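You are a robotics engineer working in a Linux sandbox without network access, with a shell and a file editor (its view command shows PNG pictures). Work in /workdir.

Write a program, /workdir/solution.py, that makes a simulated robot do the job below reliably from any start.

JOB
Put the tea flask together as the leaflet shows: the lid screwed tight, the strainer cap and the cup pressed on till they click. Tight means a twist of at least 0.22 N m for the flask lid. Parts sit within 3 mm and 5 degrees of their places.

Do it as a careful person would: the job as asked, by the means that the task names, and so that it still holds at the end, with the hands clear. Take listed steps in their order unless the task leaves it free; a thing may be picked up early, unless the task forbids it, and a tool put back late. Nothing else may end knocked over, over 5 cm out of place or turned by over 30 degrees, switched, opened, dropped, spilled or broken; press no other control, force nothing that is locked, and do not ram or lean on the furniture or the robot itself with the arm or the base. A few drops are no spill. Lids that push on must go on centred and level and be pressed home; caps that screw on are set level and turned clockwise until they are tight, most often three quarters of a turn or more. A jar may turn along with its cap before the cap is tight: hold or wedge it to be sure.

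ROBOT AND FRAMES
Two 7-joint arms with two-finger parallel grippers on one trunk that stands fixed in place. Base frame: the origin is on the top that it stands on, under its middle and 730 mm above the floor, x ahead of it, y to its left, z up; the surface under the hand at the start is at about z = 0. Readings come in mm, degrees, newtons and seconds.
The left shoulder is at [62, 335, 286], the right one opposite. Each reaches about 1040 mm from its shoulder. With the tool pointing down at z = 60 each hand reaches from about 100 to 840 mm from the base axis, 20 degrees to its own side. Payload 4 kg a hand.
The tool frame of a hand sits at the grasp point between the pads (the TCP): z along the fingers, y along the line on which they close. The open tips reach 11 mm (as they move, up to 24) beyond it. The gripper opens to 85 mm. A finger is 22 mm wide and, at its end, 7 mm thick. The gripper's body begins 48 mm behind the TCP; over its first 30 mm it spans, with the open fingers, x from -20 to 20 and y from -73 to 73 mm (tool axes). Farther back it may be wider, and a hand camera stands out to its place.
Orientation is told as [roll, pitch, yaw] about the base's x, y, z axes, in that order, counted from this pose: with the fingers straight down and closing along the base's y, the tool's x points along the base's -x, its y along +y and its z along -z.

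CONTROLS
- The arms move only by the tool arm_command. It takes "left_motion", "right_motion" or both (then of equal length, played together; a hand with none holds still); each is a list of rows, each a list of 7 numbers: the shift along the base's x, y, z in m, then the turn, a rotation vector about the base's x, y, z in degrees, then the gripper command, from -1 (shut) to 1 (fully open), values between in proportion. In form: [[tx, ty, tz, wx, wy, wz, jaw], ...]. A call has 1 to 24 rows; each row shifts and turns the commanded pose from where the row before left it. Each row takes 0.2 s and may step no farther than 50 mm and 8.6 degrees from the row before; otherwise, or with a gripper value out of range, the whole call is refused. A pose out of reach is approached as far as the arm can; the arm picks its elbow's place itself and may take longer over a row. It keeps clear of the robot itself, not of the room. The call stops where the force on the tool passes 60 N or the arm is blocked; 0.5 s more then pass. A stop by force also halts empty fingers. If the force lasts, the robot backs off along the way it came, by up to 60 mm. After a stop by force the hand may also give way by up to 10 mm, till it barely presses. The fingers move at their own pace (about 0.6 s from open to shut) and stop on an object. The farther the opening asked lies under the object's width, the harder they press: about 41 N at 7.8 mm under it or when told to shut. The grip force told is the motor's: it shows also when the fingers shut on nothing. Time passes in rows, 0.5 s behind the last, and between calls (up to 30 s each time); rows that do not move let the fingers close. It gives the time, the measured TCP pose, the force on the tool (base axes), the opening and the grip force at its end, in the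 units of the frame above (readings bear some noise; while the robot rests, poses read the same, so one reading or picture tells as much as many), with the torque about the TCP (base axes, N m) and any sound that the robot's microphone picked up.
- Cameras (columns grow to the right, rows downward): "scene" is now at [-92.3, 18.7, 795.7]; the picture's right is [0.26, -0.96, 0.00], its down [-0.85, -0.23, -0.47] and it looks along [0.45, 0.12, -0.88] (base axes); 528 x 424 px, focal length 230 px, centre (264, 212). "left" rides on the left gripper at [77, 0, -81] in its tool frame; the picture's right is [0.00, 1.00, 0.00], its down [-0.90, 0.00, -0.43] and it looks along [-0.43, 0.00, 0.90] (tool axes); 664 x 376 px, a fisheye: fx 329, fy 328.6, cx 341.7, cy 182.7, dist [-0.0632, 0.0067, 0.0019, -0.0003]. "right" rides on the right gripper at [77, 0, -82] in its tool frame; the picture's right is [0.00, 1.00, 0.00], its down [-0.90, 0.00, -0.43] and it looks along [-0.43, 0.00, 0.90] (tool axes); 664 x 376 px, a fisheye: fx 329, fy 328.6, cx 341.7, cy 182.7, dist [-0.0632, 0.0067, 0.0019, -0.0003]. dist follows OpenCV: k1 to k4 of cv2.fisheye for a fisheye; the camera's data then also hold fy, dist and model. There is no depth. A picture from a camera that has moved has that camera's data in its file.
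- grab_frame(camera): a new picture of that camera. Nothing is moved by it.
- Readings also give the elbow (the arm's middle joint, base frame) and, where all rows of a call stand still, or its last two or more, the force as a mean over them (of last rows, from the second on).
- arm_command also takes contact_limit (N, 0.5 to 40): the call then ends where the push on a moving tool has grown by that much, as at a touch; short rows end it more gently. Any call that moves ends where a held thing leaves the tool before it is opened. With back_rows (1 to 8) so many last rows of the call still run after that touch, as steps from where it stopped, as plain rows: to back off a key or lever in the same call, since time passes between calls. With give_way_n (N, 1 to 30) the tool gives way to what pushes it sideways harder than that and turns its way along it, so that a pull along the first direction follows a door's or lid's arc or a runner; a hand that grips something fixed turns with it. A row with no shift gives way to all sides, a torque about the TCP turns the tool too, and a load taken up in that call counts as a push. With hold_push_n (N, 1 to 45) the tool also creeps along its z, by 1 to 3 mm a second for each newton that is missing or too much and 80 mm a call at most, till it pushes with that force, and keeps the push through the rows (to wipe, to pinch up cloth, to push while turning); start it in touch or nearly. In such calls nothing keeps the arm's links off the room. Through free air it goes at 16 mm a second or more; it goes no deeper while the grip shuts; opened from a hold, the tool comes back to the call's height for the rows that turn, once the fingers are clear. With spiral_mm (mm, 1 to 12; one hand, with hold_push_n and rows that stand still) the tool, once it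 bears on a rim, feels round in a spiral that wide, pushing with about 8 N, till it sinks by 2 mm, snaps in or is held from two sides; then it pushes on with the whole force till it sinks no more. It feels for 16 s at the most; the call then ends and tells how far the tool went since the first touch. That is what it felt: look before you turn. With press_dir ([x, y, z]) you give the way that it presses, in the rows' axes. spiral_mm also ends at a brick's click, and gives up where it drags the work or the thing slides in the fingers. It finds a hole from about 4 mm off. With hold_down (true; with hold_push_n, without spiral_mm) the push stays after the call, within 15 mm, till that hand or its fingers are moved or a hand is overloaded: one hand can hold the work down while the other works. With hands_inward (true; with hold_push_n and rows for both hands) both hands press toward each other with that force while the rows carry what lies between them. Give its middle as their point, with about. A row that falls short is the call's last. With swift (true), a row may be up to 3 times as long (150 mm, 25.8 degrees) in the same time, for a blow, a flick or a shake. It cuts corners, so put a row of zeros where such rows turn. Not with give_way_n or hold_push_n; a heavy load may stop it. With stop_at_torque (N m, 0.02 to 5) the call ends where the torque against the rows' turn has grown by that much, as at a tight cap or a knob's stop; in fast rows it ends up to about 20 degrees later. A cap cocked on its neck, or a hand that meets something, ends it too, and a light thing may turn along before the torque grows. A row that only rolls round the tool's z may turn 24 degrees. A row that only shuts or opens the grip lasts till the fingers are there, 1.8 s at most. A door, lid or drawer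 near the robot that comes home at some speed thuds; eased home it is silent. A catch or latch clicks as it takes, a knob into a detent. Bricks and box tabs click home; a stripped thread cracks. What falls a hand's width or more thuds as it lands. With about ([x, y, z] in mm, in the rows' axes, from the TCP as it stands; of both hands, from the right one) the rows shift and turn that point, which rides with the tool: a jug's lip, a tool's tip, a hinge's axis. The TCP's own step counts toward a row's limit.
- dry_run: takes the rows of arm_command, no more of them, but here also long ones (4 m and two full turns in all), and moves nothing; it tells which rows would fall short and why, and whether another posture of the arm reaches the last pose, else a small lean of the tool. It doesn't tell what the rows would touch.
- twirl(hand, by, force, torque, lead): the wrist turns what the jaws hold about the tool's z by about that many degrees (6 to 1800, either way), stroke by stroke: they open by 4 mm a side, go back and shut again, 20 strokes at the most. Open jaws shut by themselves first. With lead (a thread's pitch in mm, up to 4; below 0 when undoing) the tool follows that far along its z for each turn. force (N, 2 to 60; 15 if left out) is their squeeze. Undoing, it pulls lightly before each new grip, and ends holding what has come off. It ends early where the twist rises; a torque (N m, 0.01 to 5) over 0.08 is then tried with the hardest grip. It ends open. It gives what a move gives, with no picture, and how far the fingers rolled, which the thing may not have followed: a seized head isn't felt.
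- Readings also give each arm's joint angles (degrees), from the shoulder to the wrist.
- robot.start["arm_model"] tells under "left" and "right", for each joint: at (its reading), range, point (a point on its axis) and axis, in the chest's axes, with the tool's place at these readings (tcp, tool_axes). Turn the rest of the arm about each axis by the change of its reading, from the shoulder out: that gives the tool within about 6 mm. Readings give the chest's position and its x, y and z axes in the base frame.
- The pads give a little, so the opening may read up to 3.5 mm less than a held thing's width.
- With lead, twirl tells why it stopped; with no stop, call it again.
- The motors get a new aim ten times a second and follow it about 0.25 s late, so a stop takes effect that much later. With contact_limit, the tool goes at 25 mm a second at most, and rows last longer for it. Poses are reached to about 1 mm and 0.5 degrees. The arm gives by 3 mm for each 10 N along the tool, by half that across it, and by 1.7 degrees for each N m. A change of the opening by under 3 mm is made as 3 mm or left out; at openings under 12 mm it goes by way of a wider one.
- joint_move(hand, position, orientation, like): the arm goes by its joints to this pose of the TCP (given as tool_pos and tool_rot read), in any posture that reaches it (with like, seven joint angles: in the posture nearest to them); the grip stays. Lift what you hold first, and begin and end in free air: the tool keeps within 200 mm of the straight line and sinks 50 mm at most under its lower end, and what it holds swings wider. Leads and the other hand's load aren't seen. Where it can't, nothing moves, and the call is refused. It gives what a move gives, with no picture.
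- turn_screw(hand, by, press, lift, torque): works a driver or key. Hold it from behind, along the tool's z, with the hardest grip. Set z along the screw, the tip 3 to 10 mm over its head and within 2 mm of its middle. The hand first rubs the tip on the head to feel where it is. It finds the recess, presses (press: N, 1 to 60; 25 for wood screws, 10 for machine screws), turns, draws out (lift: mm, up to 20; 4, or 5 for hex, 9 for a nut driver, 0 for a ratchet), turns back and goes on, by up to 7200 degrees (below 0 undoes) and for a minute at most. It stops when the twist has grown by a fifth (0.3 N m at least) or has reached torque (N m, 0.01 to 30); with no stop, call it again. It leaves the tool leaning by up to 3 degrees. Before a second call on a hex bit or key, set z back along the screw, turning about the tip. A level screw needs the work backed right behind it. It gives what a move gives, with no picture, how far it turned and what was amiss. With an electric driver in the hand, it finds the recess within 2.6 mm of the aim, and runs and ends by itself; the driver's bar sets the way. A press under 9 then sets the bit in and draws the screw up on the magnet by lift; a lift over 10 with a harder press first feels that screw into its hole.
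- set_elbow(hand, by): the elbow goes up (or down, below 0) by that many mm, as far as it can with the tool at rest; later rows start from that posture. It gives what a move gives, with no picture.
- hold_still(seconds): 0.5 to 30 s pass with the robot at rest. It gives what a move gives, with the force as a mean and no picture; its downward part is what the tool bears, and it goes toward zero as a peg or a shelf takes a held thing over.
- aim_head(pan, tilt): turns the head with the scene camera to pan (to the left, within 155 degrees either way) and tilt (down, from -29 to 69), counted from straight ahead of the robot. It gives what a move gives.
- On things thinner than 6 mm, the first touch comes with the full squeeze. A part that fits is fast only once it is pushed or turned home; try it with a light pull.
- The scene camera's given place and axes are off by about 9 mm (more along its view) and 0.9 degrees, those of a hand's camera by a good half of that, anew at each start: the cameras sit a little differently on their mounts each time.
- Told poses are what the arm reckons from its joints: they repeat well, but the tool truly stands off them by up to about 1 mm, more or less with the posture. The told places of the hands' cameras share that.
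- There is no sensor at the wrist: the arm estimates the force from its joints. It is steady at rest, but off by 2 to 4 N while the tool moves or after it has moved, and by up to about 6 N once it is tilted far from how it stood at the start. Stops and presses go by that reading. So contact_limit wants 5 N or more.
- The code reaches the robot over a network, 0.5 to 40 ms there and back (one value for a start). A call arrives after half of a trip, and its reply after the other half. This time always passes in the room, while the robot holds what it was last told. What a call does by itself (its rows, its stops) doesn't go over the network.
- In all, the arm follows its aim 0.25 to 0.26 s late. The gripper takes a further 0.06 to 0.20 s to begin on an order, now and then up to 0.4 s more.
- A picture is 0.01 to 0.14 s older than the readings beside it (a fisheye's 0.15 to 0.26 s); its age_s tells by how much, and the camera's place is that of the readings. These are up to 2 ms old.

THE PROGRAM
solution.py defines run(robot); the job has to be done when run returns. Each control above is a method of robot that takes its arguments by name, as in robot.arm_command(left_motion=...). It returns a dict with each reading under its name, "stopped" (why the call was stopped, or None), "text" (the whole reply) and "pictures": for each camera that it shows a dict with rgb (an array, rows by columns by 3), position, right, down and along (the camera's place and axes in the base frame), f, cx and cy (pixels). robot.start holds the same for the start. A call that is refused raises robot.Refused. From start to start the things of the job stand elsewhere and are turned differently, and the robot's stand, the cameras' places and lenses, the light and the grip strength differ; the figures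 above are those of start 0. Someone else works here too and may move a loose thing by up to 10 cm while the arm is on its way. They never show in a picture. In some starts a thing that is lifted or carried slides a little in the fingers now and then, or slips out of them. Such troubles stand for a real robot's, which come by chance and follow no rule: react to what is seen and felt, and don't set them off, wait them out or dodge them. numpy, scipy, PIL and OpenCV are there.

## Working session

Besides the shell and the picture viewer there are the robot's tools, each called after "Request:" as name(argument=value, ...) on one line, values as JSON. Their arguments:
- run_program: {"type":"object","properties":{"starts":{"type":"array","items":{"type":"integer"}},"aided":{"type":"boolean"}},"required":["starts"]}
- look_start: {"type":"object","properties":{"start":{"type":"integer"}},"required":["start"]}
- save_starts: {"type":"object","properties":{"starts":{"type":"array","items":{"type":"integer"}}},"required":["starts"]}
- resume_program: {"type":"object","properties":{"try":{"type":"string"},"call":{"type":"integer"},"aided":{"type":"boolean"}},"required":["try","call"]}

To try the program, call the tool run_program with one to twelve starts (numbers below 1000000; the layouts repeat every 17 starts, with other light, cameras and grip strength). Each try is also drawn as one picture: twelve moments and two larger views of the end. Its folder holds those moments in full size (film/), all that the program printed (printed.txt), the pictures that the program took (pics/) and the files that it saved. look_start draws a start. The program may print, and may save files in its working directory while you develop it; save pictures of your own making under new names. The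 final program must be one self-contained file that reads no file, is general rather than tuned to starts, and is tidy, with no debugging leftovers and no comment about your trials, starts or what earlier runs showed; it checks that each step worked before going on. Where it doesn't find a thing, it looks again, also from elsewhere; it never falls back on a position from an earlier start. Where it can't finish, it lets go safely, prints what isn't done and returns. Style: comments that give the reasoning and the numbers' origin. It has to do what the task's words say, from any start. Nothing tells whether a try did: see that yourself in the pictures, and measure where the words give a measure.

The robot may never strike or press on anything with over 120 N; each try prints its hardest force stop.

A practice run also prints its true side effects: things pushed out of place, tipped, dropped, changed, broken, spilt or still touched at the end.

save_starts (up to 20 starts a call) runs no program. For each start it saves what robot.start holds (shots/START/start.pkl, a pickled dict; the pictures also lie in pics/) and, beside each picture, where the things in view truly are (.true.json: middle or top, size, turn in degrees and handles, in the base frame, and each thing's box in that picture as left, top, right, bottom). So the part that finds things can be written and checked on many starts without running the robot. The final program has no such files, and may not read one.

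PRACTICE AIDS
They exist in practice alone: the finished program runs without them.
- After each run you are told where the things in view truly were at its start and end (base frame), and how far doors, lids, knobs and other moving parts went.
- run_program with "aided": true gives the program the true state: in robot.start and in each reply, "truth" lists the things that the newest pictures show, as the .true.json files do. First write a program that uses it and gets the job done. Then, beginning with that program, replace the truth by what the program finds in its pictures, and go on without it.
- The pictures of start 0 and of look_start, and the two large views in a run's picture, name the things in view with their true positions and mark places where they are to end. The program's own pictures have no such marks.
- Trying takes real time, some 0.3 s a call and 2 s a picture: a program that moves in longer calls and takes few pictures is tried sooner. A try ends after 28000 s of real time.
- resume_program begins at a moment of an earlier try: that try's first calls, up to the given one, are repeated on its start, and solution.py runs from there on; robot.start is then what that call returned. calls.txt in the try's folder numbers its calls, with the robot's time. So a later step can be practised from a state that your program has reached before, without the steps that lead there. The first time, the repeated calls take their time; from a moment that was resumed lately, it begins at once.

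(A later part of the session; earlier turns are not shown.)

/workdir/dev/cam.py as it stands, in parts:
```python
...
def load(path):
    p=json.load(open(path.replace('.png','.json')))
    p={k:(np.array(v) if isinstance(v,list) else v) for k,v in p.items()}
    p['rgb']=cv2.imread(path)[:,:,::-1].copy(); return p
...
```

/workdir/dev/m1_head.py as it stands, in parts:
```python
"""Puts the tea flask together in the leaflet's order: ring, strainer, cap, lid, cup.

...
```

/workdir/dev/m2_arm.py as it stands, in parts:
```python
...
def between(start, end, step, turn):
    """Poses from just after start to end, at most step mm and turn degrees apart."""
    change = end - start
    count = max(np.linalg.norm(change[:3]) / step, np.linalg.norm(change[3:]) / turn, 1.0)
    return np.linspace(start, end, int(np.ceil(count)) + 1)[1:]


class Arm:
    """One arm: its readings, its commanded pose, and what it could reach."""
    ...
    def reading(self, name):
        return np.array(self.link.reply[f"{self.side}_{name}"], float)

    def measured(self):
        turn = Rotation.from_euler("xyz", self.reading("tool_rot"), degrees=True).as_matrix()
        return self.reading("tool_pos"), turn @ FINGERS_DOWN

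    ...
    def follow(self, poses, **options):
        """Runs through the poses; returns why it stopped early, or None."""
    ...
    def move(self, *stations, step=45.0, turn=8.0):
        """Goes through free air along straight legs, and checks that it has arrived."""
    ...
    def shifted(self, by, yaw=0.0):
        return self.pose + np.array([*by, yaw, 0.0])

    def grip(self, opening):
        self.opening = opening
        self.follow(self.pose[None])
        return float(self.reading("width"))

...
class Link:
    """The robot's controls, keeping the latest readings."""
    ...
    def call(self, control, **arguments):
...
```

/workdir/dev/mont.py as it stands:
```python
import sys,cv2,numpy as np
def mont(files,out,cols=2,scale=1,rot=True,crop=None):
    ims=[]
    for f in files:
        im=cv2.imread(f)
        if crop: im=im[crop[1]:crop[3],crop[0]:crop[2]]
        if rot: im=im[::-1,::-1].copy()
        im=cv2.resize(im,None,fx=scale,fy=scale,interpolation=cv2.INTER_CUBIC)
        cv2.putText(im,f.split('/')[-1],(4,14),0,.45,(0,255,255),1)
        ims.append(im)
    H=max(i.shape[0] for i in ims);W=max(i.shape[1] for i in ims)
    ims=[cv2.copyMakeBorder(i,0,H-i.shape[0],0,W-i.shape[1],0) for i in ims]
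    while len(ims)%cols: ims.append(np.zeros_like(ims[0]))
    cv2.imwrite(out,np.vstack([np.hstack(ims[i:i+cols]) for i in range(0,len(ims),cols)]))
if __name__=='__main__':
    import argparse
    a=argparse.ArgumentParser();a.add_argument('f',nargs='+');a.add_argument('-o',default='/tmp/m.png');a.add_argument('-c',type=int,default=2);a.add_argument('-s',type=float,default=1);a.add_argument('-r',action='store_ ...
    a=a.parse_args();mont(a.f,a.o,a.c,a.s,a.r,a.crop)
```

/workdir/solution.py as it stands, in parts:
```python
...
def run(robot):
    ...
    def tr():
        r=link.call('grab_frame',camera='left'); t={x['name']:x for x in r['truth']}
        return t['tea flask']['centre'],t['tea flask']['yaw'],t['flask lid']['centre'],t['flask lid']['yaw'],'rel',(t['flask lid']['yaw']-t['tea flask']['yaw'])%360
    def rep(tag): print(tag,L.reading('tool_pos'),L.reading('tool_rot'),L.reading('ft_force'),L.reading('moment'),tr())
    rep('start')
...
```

```bash
cd /workdir && cat > dev/t1.py <<'EOF'
def run(robot):
    link=Link(robot); arms=[Arm(link,s) for s in ('left','right')]
    L,R=arms
    def tr():
        r=link.call('grab_frame',camera='left'); t={x['name']:x for x in r['truth']}
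        return t['tea flask']['centre'],t['tea flask']['yaw'],t['flask lid']['centre'],t['flask lid']['yaw'],'rel',(t['flask lid']['yaw']-t['tea flask']['yaw'])%360
    def rep(tag): print(tag,L.reading('tool_pos'),L.reading('tool_rot'),L.reading('ft_force'),L.reading('moment'),L.reading('width'),tr())
    rep('start')
    c=L.pose.copy(); c[:2]=307,-60; c[3]=170; c[4]=0; c[2]=160
    L.move(c,turn=20); L.grip(0); rep('grip')
    L.follow(np.repeat(L.pose[None],8,0),hold_push_n=42); rep('push')
    L.follow(between(L.pose,L.shifted([0,0,0],-85),5,8),hold_push_n=42); rep('turn')
    for k in range(10):
        L.follow(between(L.pose,L.shifted([0,0,0],-6),5,2),hold_push_n=42); rep('step')
    link.call('grab_frame',camera='right')
    L.grip(66); rep('open')
EOF
cat dev/m1_head.py dev/m2_arm.py dev/m4_room.py dev/t1.py > solution.py; tail -3 runs/017_start5/calls.txt
```

```text
266 308.7 s grab_frame
267 310.6 s arm_command
268 310.6 s grab_frame
```

Request:
resume_program(try="runs/017_start5", call=268, aided=true)

```text
start 5: the program ran to its end; ended at 334 s after 32 calls; force stops 0; side effects: none; picture: runs/018_start5/film.png
truly, at the start (base frame, mm): tea flask middle [306.0, -59.0, 74.0], turned -139.0 degrees; seal ring middle [245.0, -158.0, 5.0], turned -135.0 degrees; tea strainer middle [390.0, 42.0, 33.0], turned -63.0 degrees; strainer cap middle [372.0, -162.0, 11.0], turned -115.0 degrees; flask lid middle [496.0, -46.0, 27.0], turned 65.0 degrees; flask cup middle [567.0, -193.0, 20.0], turned 114.0 degrees; flask leaflet middle [456.0, 218.0, 133.0], turned -2.0 degrees; guest cup middle [733.0, -126.0, 36.0], turned -159.0 degrees
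truly, at the end (base frame, mm): tea flask middle [308.0, -65.0, 74.0], turned 22.0 degrees; seal ring middle [308.0, -65.0, 125.0], turned 21.0 degrees; tea strainer middle [307.0, -64.0, 126.0], turned 64.0 degrees; flask lid middle [308.0, -65.0, 157.0], turned -143.0 degrees; flask cup middle [567.0, -193.0, 20.0], turned 114.0 degrees; flask leaflet middle [456.0, 218.0, 133.0], turned -2.0 degrees; cracked propeller middle [-65.0, -170.0, 16.0], turned 20.0 degrees; guest cup middle [733.0, -126.0, 36.0], turned -159.0 degrees; dimpled guest glass middle [738.0, -40.0, 28.0], turned 127.0 degrees
start [309.  -58.  154.3] [ 0.   0.7 49.9] [ 0.3  0.  -0.5] [ 0.03  0.14 -0.03] 66.7 ([307.0, -60.0, 74.0], 53.0, [307.0, -60.0, 158.0], -4.0, 'rel', 303.0)
grip [306.5 -60.3 160.2] [ 1.000e-01 -4.000e-01  1.699e+02] [ 0.5  0.9 -2.1] [ 0.06  0.1  -0.11] 50.5 ([308.0, -60.0, 74.0], 56.0, [308.0, -60.0, 158.0], 1.0, 'rel', 305.0)
push [308.3 -59.6 152.4] [-1.0e-01 -3.0e-01  1.7e+02] [-4.4  6.2 43. ] [0.48 0.31 0.03] 50.5 ([308.0, -59.0, 74.0], 56.0, [308.0, -60.0, 158.0], 1.0, 'rel', 305.0)
turn [308.6 -59.7 151.4] [ 0.2 -0.1 85.3] [-2.4  8.  41.4] [0.24 0.56 0.09] 50.5 ([308.0, -60.0, 74.0], 55.0, [309.0, -60.0, 157.0], -84.0, 'rel', 221.0)
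step [308.9 -59.8 151.4] [ 0.3  0.  79.4] [-4.1  6.8 41.5] [0.46 0.35 0.06] 50.5 ([309.0, -60.0, 74.0], 55.0, [309.0, -60.0, 157.0], -89.0, 'rel', 216.0)
step [309.  -60.2 151.3] [ 0.3  0.  73.2] [-2.8  7.3 40.3] [ 0.37  0.24 -0.03] 50.5 ([309.0, -60.0, 74.0], 55.0, [309.0, -60.0, 157.0], -96.0, 'rel', 209.0)
step [309.1 -60.2 151.3] [ 0.2  0.1 66.9] [-5.1  7.9 40.6] [ 0.08  0.28 -0.02] 50.5 ([309.0, -60.0, 74.0], 55.0, [309.0, -60.0, 157.0], -102.0, 'rel', 203.0)
step [309.5 -61.3 150.7] [-0.1  0.3 61.3] [-2.7  5.8 42.1] [ 0.23  0.41 -0.05] 50.8 ([310.0, -61.0, 74.0], 47.0, [310.0, -61.0, 157.0], -107.0, 'rel', 206.0)
step [309.5 -61.1 150.6] [-0.1  0.4 55.3] [-2.1  5.3 40.2] [0.27 0.41 0.1 ] 50.8 ([310.0, -61.0, 74.0], 47.0, [310.0, -61.0, 156.0], -113.0, 'rel', 200.0)
step [309.9 -61.3 150.6] [-0.2  0.4 50. ] [-3.1  6.1 42.9] [0.05 0.3  0.37] 50.8 ([310.0, -61.0, 74.0], 45.0, [310.0, -61.0, 156.0], -119.0, 'rel', 196.0)
step [310.8 -62.5 150.6] [-0.3  0.4 43.9] [-0.8  4.4 40.7] [0.06 0.42 0.34] 50.8 ([311.0, -63.0, 74.0], 40.0, [311.0, -63.0, 156.0], -125.0, 'rel', 195.0)
step [310.1 -63.5 150.4] [-0.4  0.5 38.1] [-0.3  2.7 42. ] [0.21 0.47 0.48] 50.8 ([310.0, -64.0, 74.0], 34.0, [310.0, -64.0, 156.0], -131.0, 'rel', 195.0)
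step [309.4 -64.3 150.5] [-0.3  0.4 31.9] [-1.8  1.7 41.8] [0.08 0.68 0.41] 50.8 ([309.0, -65.0, 74.0], 28.0, [309.0, -65.0, 156.0], -137.0, 'rel', 195.0)
step [309.2 -64.4 150.5] [-0.3  0.5 25.6] [-3.3  1.7 41.3] [0.14 0.65 0.45] 50.8 ([309.0, -65.0, 74.0], 22.0, [309.0, -65.0, 156.0], -143.0, 'rel', 195.0)
open [308.4 -64.7 150.4] [-0.2  0.4 25.5] [0.1 1.2 0. ] [-0.03  0.11  0.01] 66.3 ([308.0, -65.0, 74.0], 22.0, [308.0, -65.0, 157.0], -143.0, 'rel', 195.0)
```

```bash
cd /workdir && cat runs/018_start5/printed.txt
```

```text
start [309.  -58.  154.3] [ 0.   0.7 49.9] [ 0.3  0.  -0.5] [ 0.03  0.14 -0.03] 66.7 ([307.0, -60.0, 74.0], 53.0, [307.0, -60.0, 158.0], -4.0, 'rel', 303.0)
grip [306.5 -60.3 160.2] [ 1.000e-01 -4.000e-01  1.699e+02] [ 0.5  0.9 -2.1] [ 0.06  0.1  -0.11] 50.5 ([308.0, -60.0, 74.0], 56.0, [308.0, -60.0, 158.0], 1.0, 'rel', 305.0)
push [308.3 -59.6 152.4] [-1.0e-01 -3.0e-01  1.7e+02] [-4.4  6.2 43. ] [0.48 0.31 0.03] 50.5 ([308.0, -59.0, 74.0], 56.0, [308.0, -60.0, 158.0], 1.0, 'rel', 305.0)
turn [308.6 -59.7 151.4] [ 0.2 -0.1 85.3] [-2.4  8.  41.4] [0.24 0.56 0.09] 50.5 ([308.0, -60.0, 74.0], 55.0, [309.0, -60.0, 157.0], -84.0, 'rel', 221.0)
step [308.9 -59.8 151.4] [ 0.3  0.  79.4] [-4.1  6.8 41.5] [0.46 0.35 0.06] 50.5 ([309.0, -60.0, 74.0], 55.0, [309.0, -60.0, 157.0], -89.0, 'rel', 216.0)
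step [309.  -60.2 151.3] [ 0.3  0.  73.2] [-2.8  7.3 40.3] [ 0.37  0.24 -0.03] 50.5 ([309.0, -60.0, 74.0], 55.0, [309.0, -60.0, 157.0], -96.0, 'rel', 209.0)
step [309.1 -60.2 151.3] [ 0.2  0.1 66.9] [-5.1  7.9 40.6] [ 0.08  0.28 -0.02] 50.5 ([309.0, -60.0, 74.0], 55.0, [309.0, -60.0, 157.0], -102.0, 'rel', 203.0)
step [309.5 -61.3 150.7] [-0.1  0.3 61.3] [-2.7  5.8 42.1] [ 0.23  0.41 -0.05] 50.8 ([310.0, -61.0, 74.0], 47.0, [310.0, -61.0, 157.0], -107.0, 'rel', 206.0)
step [309.5 -61.1 150.6] [-0.1  0.4 55.3] [-2.1  5.3 40.2] [0.27 0.41 0.1 ] 50.8 ([310.0, -61.0, 74.0], 47.0, [310.0, -61.0, 156.0], -113.0, 'rel', 200.0)
step [309.9 -61.3 150.6] [-0.2  0.4 50. ] [-3.1  6.1 42.9] [0.05 0.3  0.37] 50.8 ([310.0, -61.0, 74.0], 45.0, [310.0, -61.0, 156.0], -119.0, 'rel', 196.0)
step [310.8 -62.5 150.6] [-0.3  0.4 43.9] [-0.8  4.4 40.7] [0.06 0.42 0.34] 50.8 ([311.0, -63.0, 74.0], 40.0, [311.0, -63.0, 156.0], -125.0, 'rel', 195.0)
step [310.1 -63.5 150.4] [-0.4  0.5 38.1] [-0.3  2.7 42. ] [0.21 0.47 0.48] 50.8 ([310.0, -64.0, 74.0], 34.0, [310.0, -64.0, 156.0], -131.0, 'rel', 195.0)
step [309.4 -64.3 150.5] [-0.3  0.4 31.9] [-1.8  1.7 41.8] [0.08 0.68 0.41] 50.8 ([309.0, -65.0, 74.0], 28.0, [309.0, -65.0, 156.0], -137.0, 'rel', 195.0)
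step [309.2 -64.4 150.5] [-0.3  0.5 25.6] [-3.3  1.7 41.3] [0.14 0.65 0.45] 50.8 ([309.0, -65.0, 74.0], 22.0, [309.0, -65.0, 156.0], -143.0, 'rel', 195.0)
open [308.4 -64.7 150.4] [-0.2  0.4 25.5] [0.1 1.2 0. ] [-0.03  0.11  0.01] 66.3 ([308.0, -65.0, 74.0], 22.0, [308.0, -65.0, 157.0], -143.0, 'rel', 195.0)
```

```bash
cd /workdir/runs/013_start0 && python3 ../../dev/mont.py v002.png v004.png v006.png v007.png v009.png v010.png v011.png v012.png v014.png v015.png v016.png v017.png -o /tmp/m.png -c 3 -s 1; python3 ../../dev/mont.py v018.png v019.png v020.png v021.png v022.png v023.png v024.png v025.png v026.png v027.png v028.png -o /tmp/m2.png -c 3 -s 1
```

```text
(no output)
```

View /tmp/m.png

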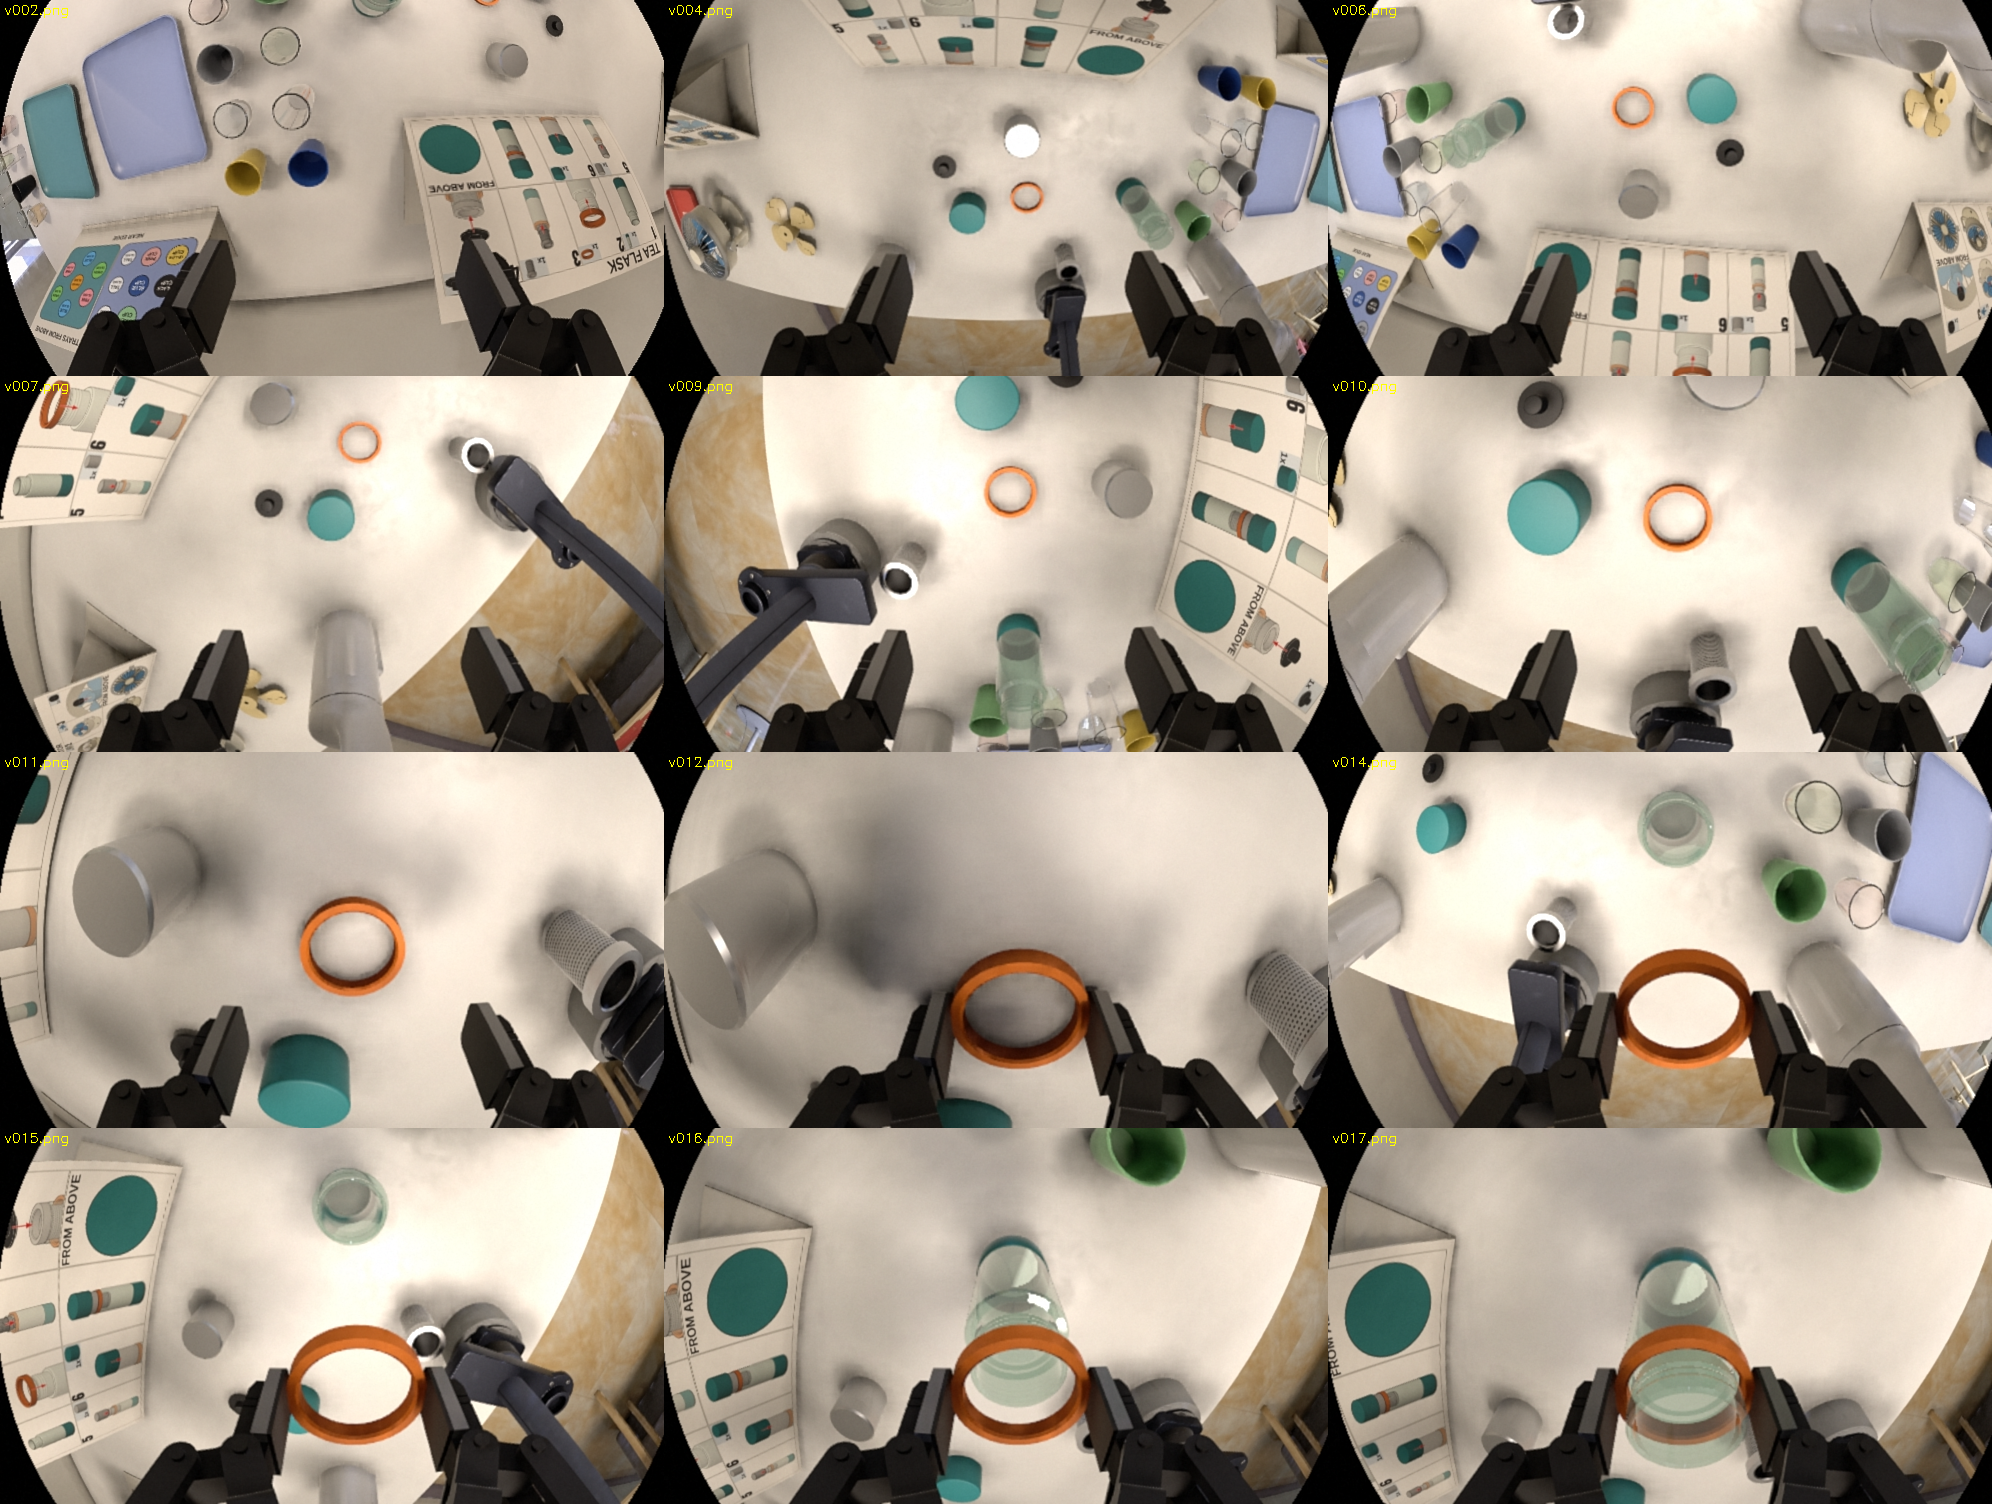

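View /tmp/m2.png

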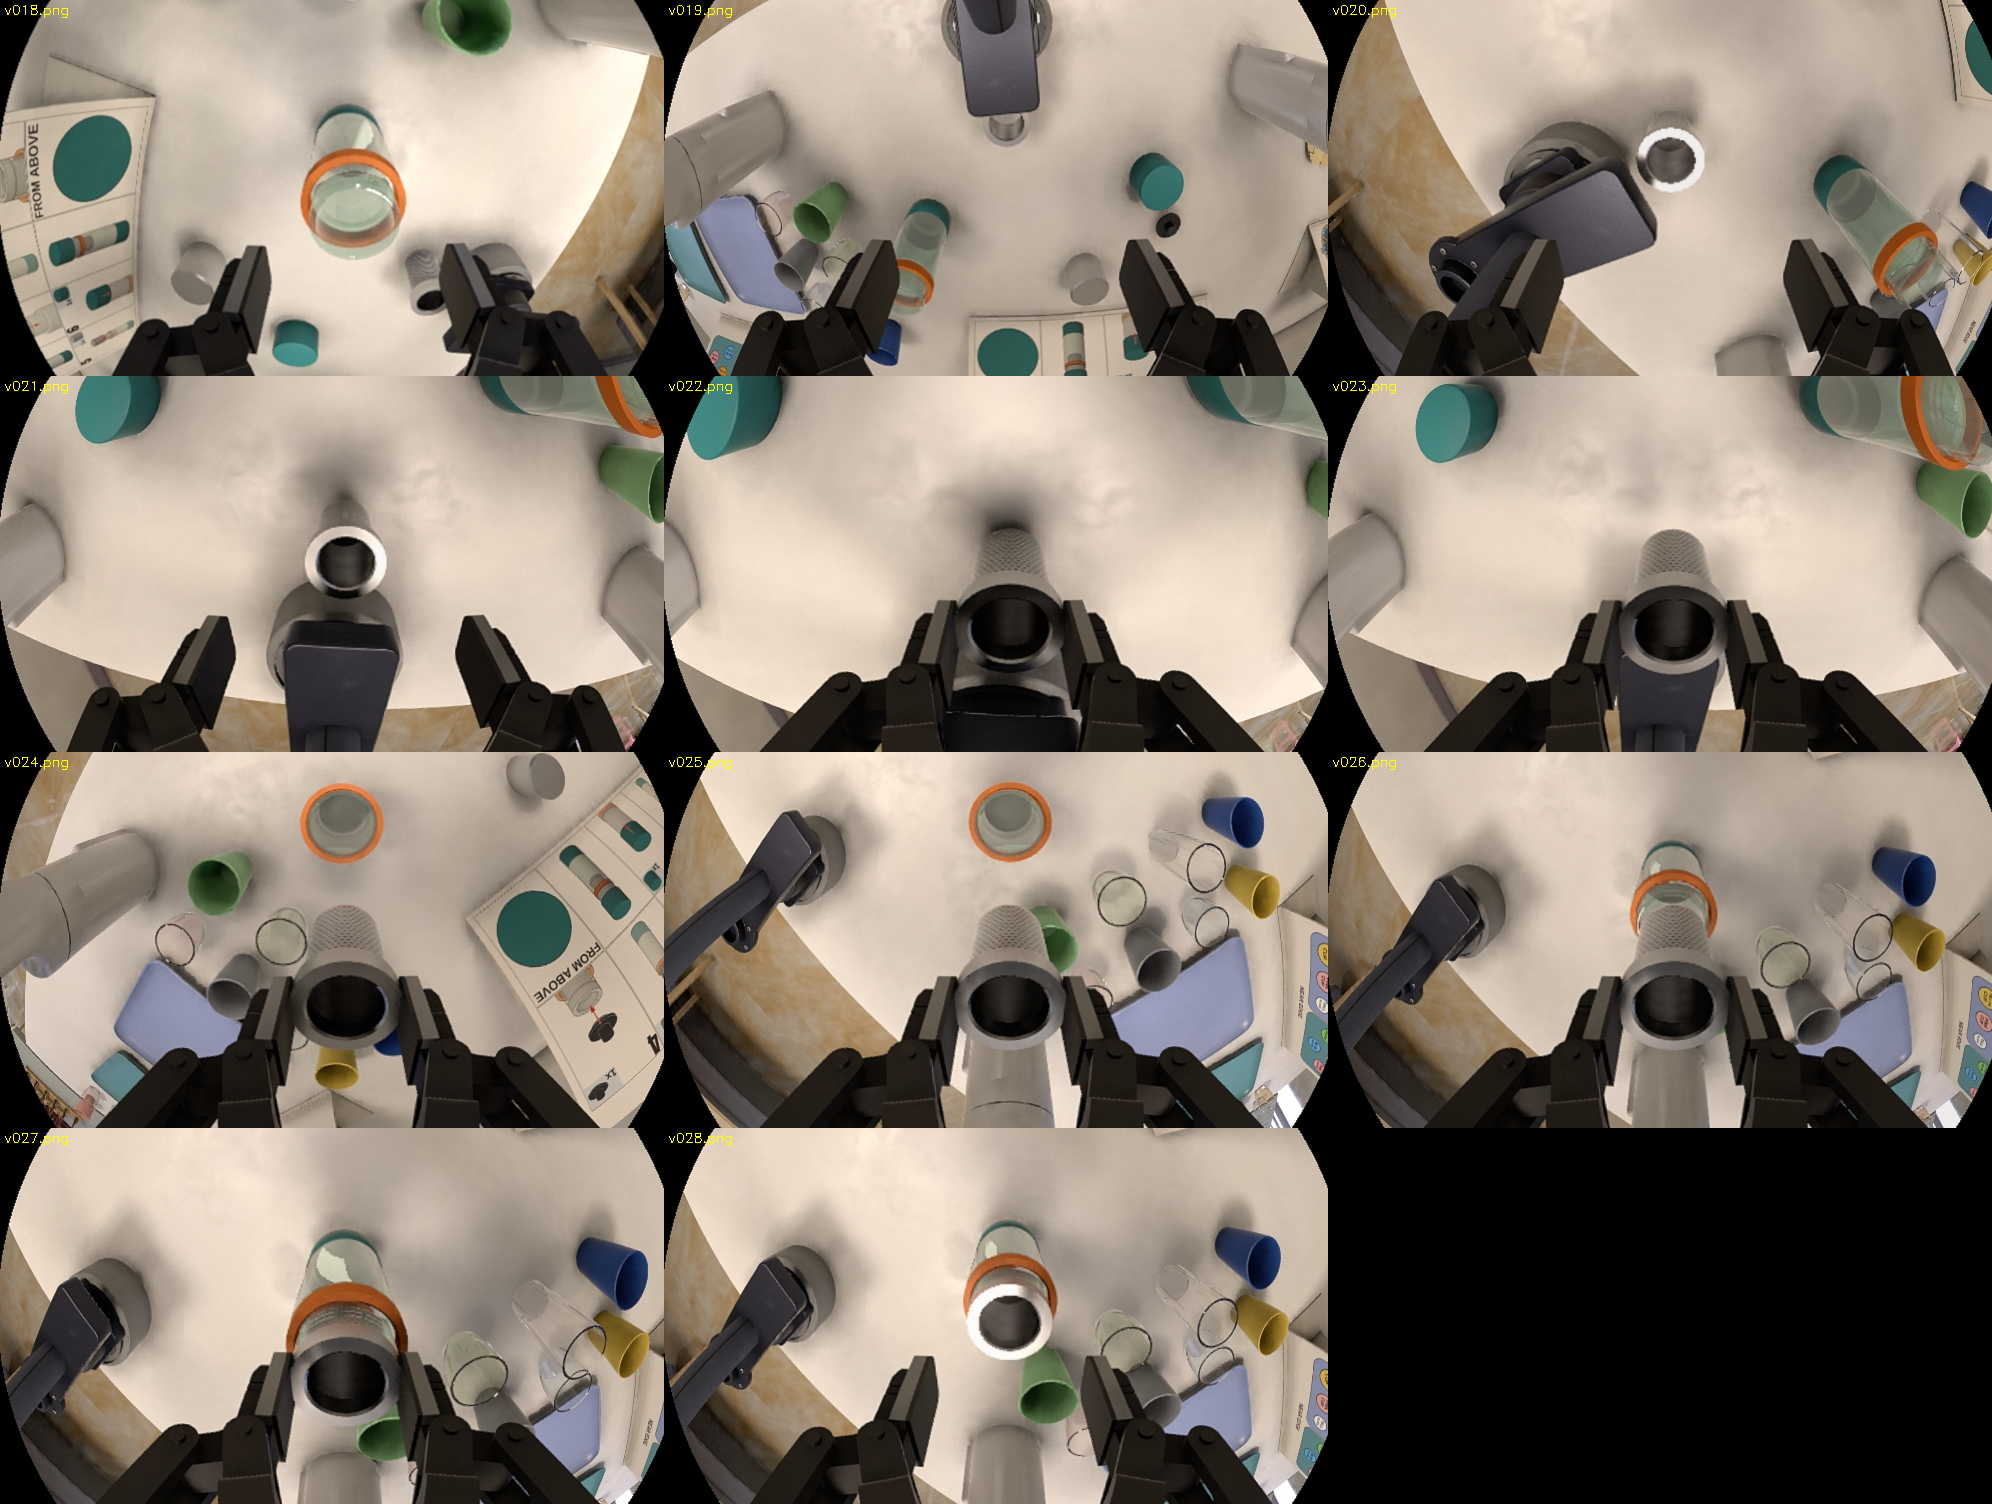

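```bash
cd /workdir && python3 - <<'EOF'
import pickle
st=pickle.load(open('shots/9/start.pkl','rb'))
for j in st['arm_model']['left']['joints'] if isinstance(st['arm_model']['left'],dict) and 'joints' in st['arm_model']['left'] else [st['arm_model']['left']]: print(j)
print(st.keys()); print({k:v for k,v in st['pictures']['left'].items() if k!='rgb'})
for s in range(17):
    st=pickle.load(open(f'shots/{s}/start.pkl','rb')); print(s,st['head pan, tilt'],st['left_tool_rot'],st['right_tool_rot'],st['left_joint angles'],st['left_elbow'],st['right_joint angles'])
EOF
```

```text
{'at': [-79.77, 23.23, 15.11, 80.53, -6.01, 77.04, -85.04], 'range': [[-175.0, 175.0], [-126.0, 126.0], [-175.0, 175.0], [2.0, 145.0], [-175.0, 175.0], [-117.0, 117.0], [-175.0, 175.0]], 'point': [[60.0, 330.0, -128.3], [54.7, 331.0, 0.0], [63.2, 413.7, 193.4], [84.2, 495.8, 386.0], [72.6, 698.5, 338.6], [63.7, 801.4, 314.9], [63.7, 801.4, 147.4]], 'axis': [[0.0, 0.0, -1.0], [-0.9841, 0.1777, 0.0], [0.0701, 0.3881, 0.919], [-0.9926, -0.0642, 0.1028], [-0.0861, 0.9707, -0.2243], [-0.9961, -0.0881, 0.0007], [-0.0007, -0.0001, -1.0]], 'slides': [False, False, False, False, False, False, False], 'tcp': [63.6, 801.4, 5.4], 'tool_axes': [[-1.0, -0.0016, 0.0007], [-0.0016, 1.0, -0.0001], [-0.0007, -0.0001, -1.0]]}
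dict_keys(['stopped', 'text', 'clock', 'left_tool_pos', 'left_tool_rot', 'left_ft_force', 'left_moment', 'left_width', 'left_grip_force', 'left_joint angles', 'left_elbow', 'right_tool_pos', 'right_tool_rot', 'right_ft_force', 'right_moment', 'right_width', 'right_grip_force', 'right_joint angles', 'right_elbow', 'chest position', 'chest axes', 'head pan, tilt', 'pictures', 'arm_model'])
{'position': array([-13.2, 800.7, 372.9]), 'right': array([-0.0022,  1.    , -0.0011]), 'down': array([0.9034, 0.0024, 0.4288]), 'along': array([ 0.4288, -0.    , -0.9034]), 'f': 329.0, 'cx': 341.7, 'cy': 182.7, 'fy': 328.6, 'dist': array([-0.0632,  0.0067,  0.0019, -0.0003]), 'model': 'fisheye', 'age_s': 0.205}
0 [15.4, 62.1] [0.0, 0.0, -0.1] [0.0, 0.0, -0.1] [23.8, 10.2, -17.0, 80.2, 3.0, 90.0, 139.5] [128.9, 305.9, 699.9] [-23.7, 27.8, -56.2, 84.1, 23.1, 80.4, 146.7]
1 [-27.5, 55.2] [0.0, 0.0, 0.0] [0.1, 0.0, -0.1] [26.6, 39.5, -15.8, 46.2, 10.0, 95.3, 142.0] [299.9, 216.1, 612.1] [12.4, 11.4, 43.8, 96.1, -8.2, 75.8, -147.2]
2 [-9.2, 58.5] [0.0, 0.0, 0.1] [0.0, -0.1, -0.1] [21.5, 23.7, -20.0, 66.0, 7.9, 91.6, 140.2] [216.8, 274.0, 672.0] [31.9, 28.0, 67.6, 81.5, -25.8, 87.3, -145.7]
3 [-29.7, 49.8] [0.1, 0.0, 0.0] [-0.1, 0.0, 0.0] [31.3, 40.6, -7.6, 43.0, 5.0, 96.7, 143.5] [296.0, 193.1, 606.0] [42.0, 13.8, 75.7, 89.5, -13.4, 87.0, -146.0]
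4 [-19.6, 68.6] [0.0, 0.0, 0.0] [0.0, 0.1, 0.0] [28.4, 42.6, -18.8, 42.4, 12.7, 96.4, 138.9] [312.2, 199.8, 597.0] [109.4, -30.8, 63.7, 97.3, 27.5, 96.7, 134.1]
5 [-29.4, 65.9] [0.0, -0.1, -0.1] [0.1, 0.0, 0.0] [25.1, 11.9, -17.6, 79.9, 3.6, 88.6, 137.6] [138.9, 298.9, 698.1] [-21.2, 19.9, -59.2, 90.1, 17.3, 79.8, 140.5]
6 [-30.6, 67.3] [0.0, 0.0, 0.0] [0.0, 0.0, -0.1] [17.3, 36.2, -23.8, 60.9, 13.8, 85.6, 142.0] [297.1, 262.0, 627.0] [115.7, -38.4, 75.5, 95.1, 37.1, 94.9, 139.7]
7 [-24.1, 61.2] [0.0, 0.0, -0.1] [0.0, 0.0, 0.0] [47.6, 35.0, 8.6, 46.7, -5.0, 98.5, 138.7] [226.9, 155.1, 630.1] [1.7, 7.2, 33.0, 84.7, -3.9, 89.3, -148.9]
8 [1.1, 61.3] [0.0, 0.0, 0.0] [0.0, -0.1, -0.1] [-0.1, 20.3, -39.7, 80.5, 12.8, 83.8, 140.8] [201.9, 337.0, 682.0] [-44.2, 21.9, -86.5, 84.2, 21.9, 94.0, 139.5]
9 [55.1, 40.3] [0.0, 0.0, 0.1] [0.0, 0.0, -0.1] [-79.8, 23.2, 15.1, 80.5, -6.0, 77.0, -85.0] [84.1, 496.0, 672.0] [49.7, 26.0, 0.0, 79.4, 0.0, 74.7, 130.2]
10 [58.5, 47.8] [0.0, 0.0, -0.1] [0.0, 0.0, -0.1] [-76.9, 4.2, 14.1, 86.5, -1.0, 89.5, -88.9] [62.0, 361.9, 705.2] [37.3, 29.5, -4.5, 55.9, 2.3, 94.7, 138.9]
11 [29.9, 68.0] [0.0, 0.0, 0.0] [0.0, 0.0, 0.0] [121.8, -32.5, 70.6, 95.8, 30.6, 95.3, 128.7] [184.9, 513.0, 644.0] [16.6, 10.0, -24.4, 86.4, 4.1, 84.4, 139.0]
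12 [-19.8, 52.5] [-0.1, -0.1, 0.0] [-0.1, 0.0, 0.0] [34.0, 44.5, -8.7, 35.0, 6.2, 100.6, 140.9] [306.9, 170.0, 587.0] [-4.3, 5.1, 30.2, 87.2, -2.5, 88.4, -145.6]
13 [40.2, 68.8] [0.0, 0.0, 0.0] [0.1, 0.0, 0.0] [2.3, 8.5, 35.2, 98.2, -5.1, 75.0, -146.0] [125.9, 334.0, 701.2] [48.8, 24.0, 0.1, 78.5, -0.1, 77.3, 131.3]
14 [22.5, 68.8] [0.1, -0.1, 0.0] [0.0, 0.0, -0.1] [-13.1, 4.8, -29.4, 93.2, 2.4, 82.6, 163.5] [89.9, 342.9, 705.0] [8.5, 7.0, -29.2, 87.0, 3.4, 86.9, 142.3]
15 [-13.0, 59.6] [0.0, 0.0, -0.1] [0.0, 0.0, -0.1] [18.5, 10.1, -21.9, 88.3, 3.7, 82.4, 139.4] [129.0, 313.0, 701.2] [-33.7, 20.4, -71.5, 92.3, 19.6, 81.5, 140.2]
16 [55.9, 54.8] [-0.1, 0.0, 0.0] [0.0, 0.0, 0.1] [-82.8, 5.0, 7.8, 96.8, -0.7, 78.3, -89.3] [60.0, 368.0, 705.2] [48.3, 25.2, -1.2, 80.6, 0.5, 74.2, 130.6]
```

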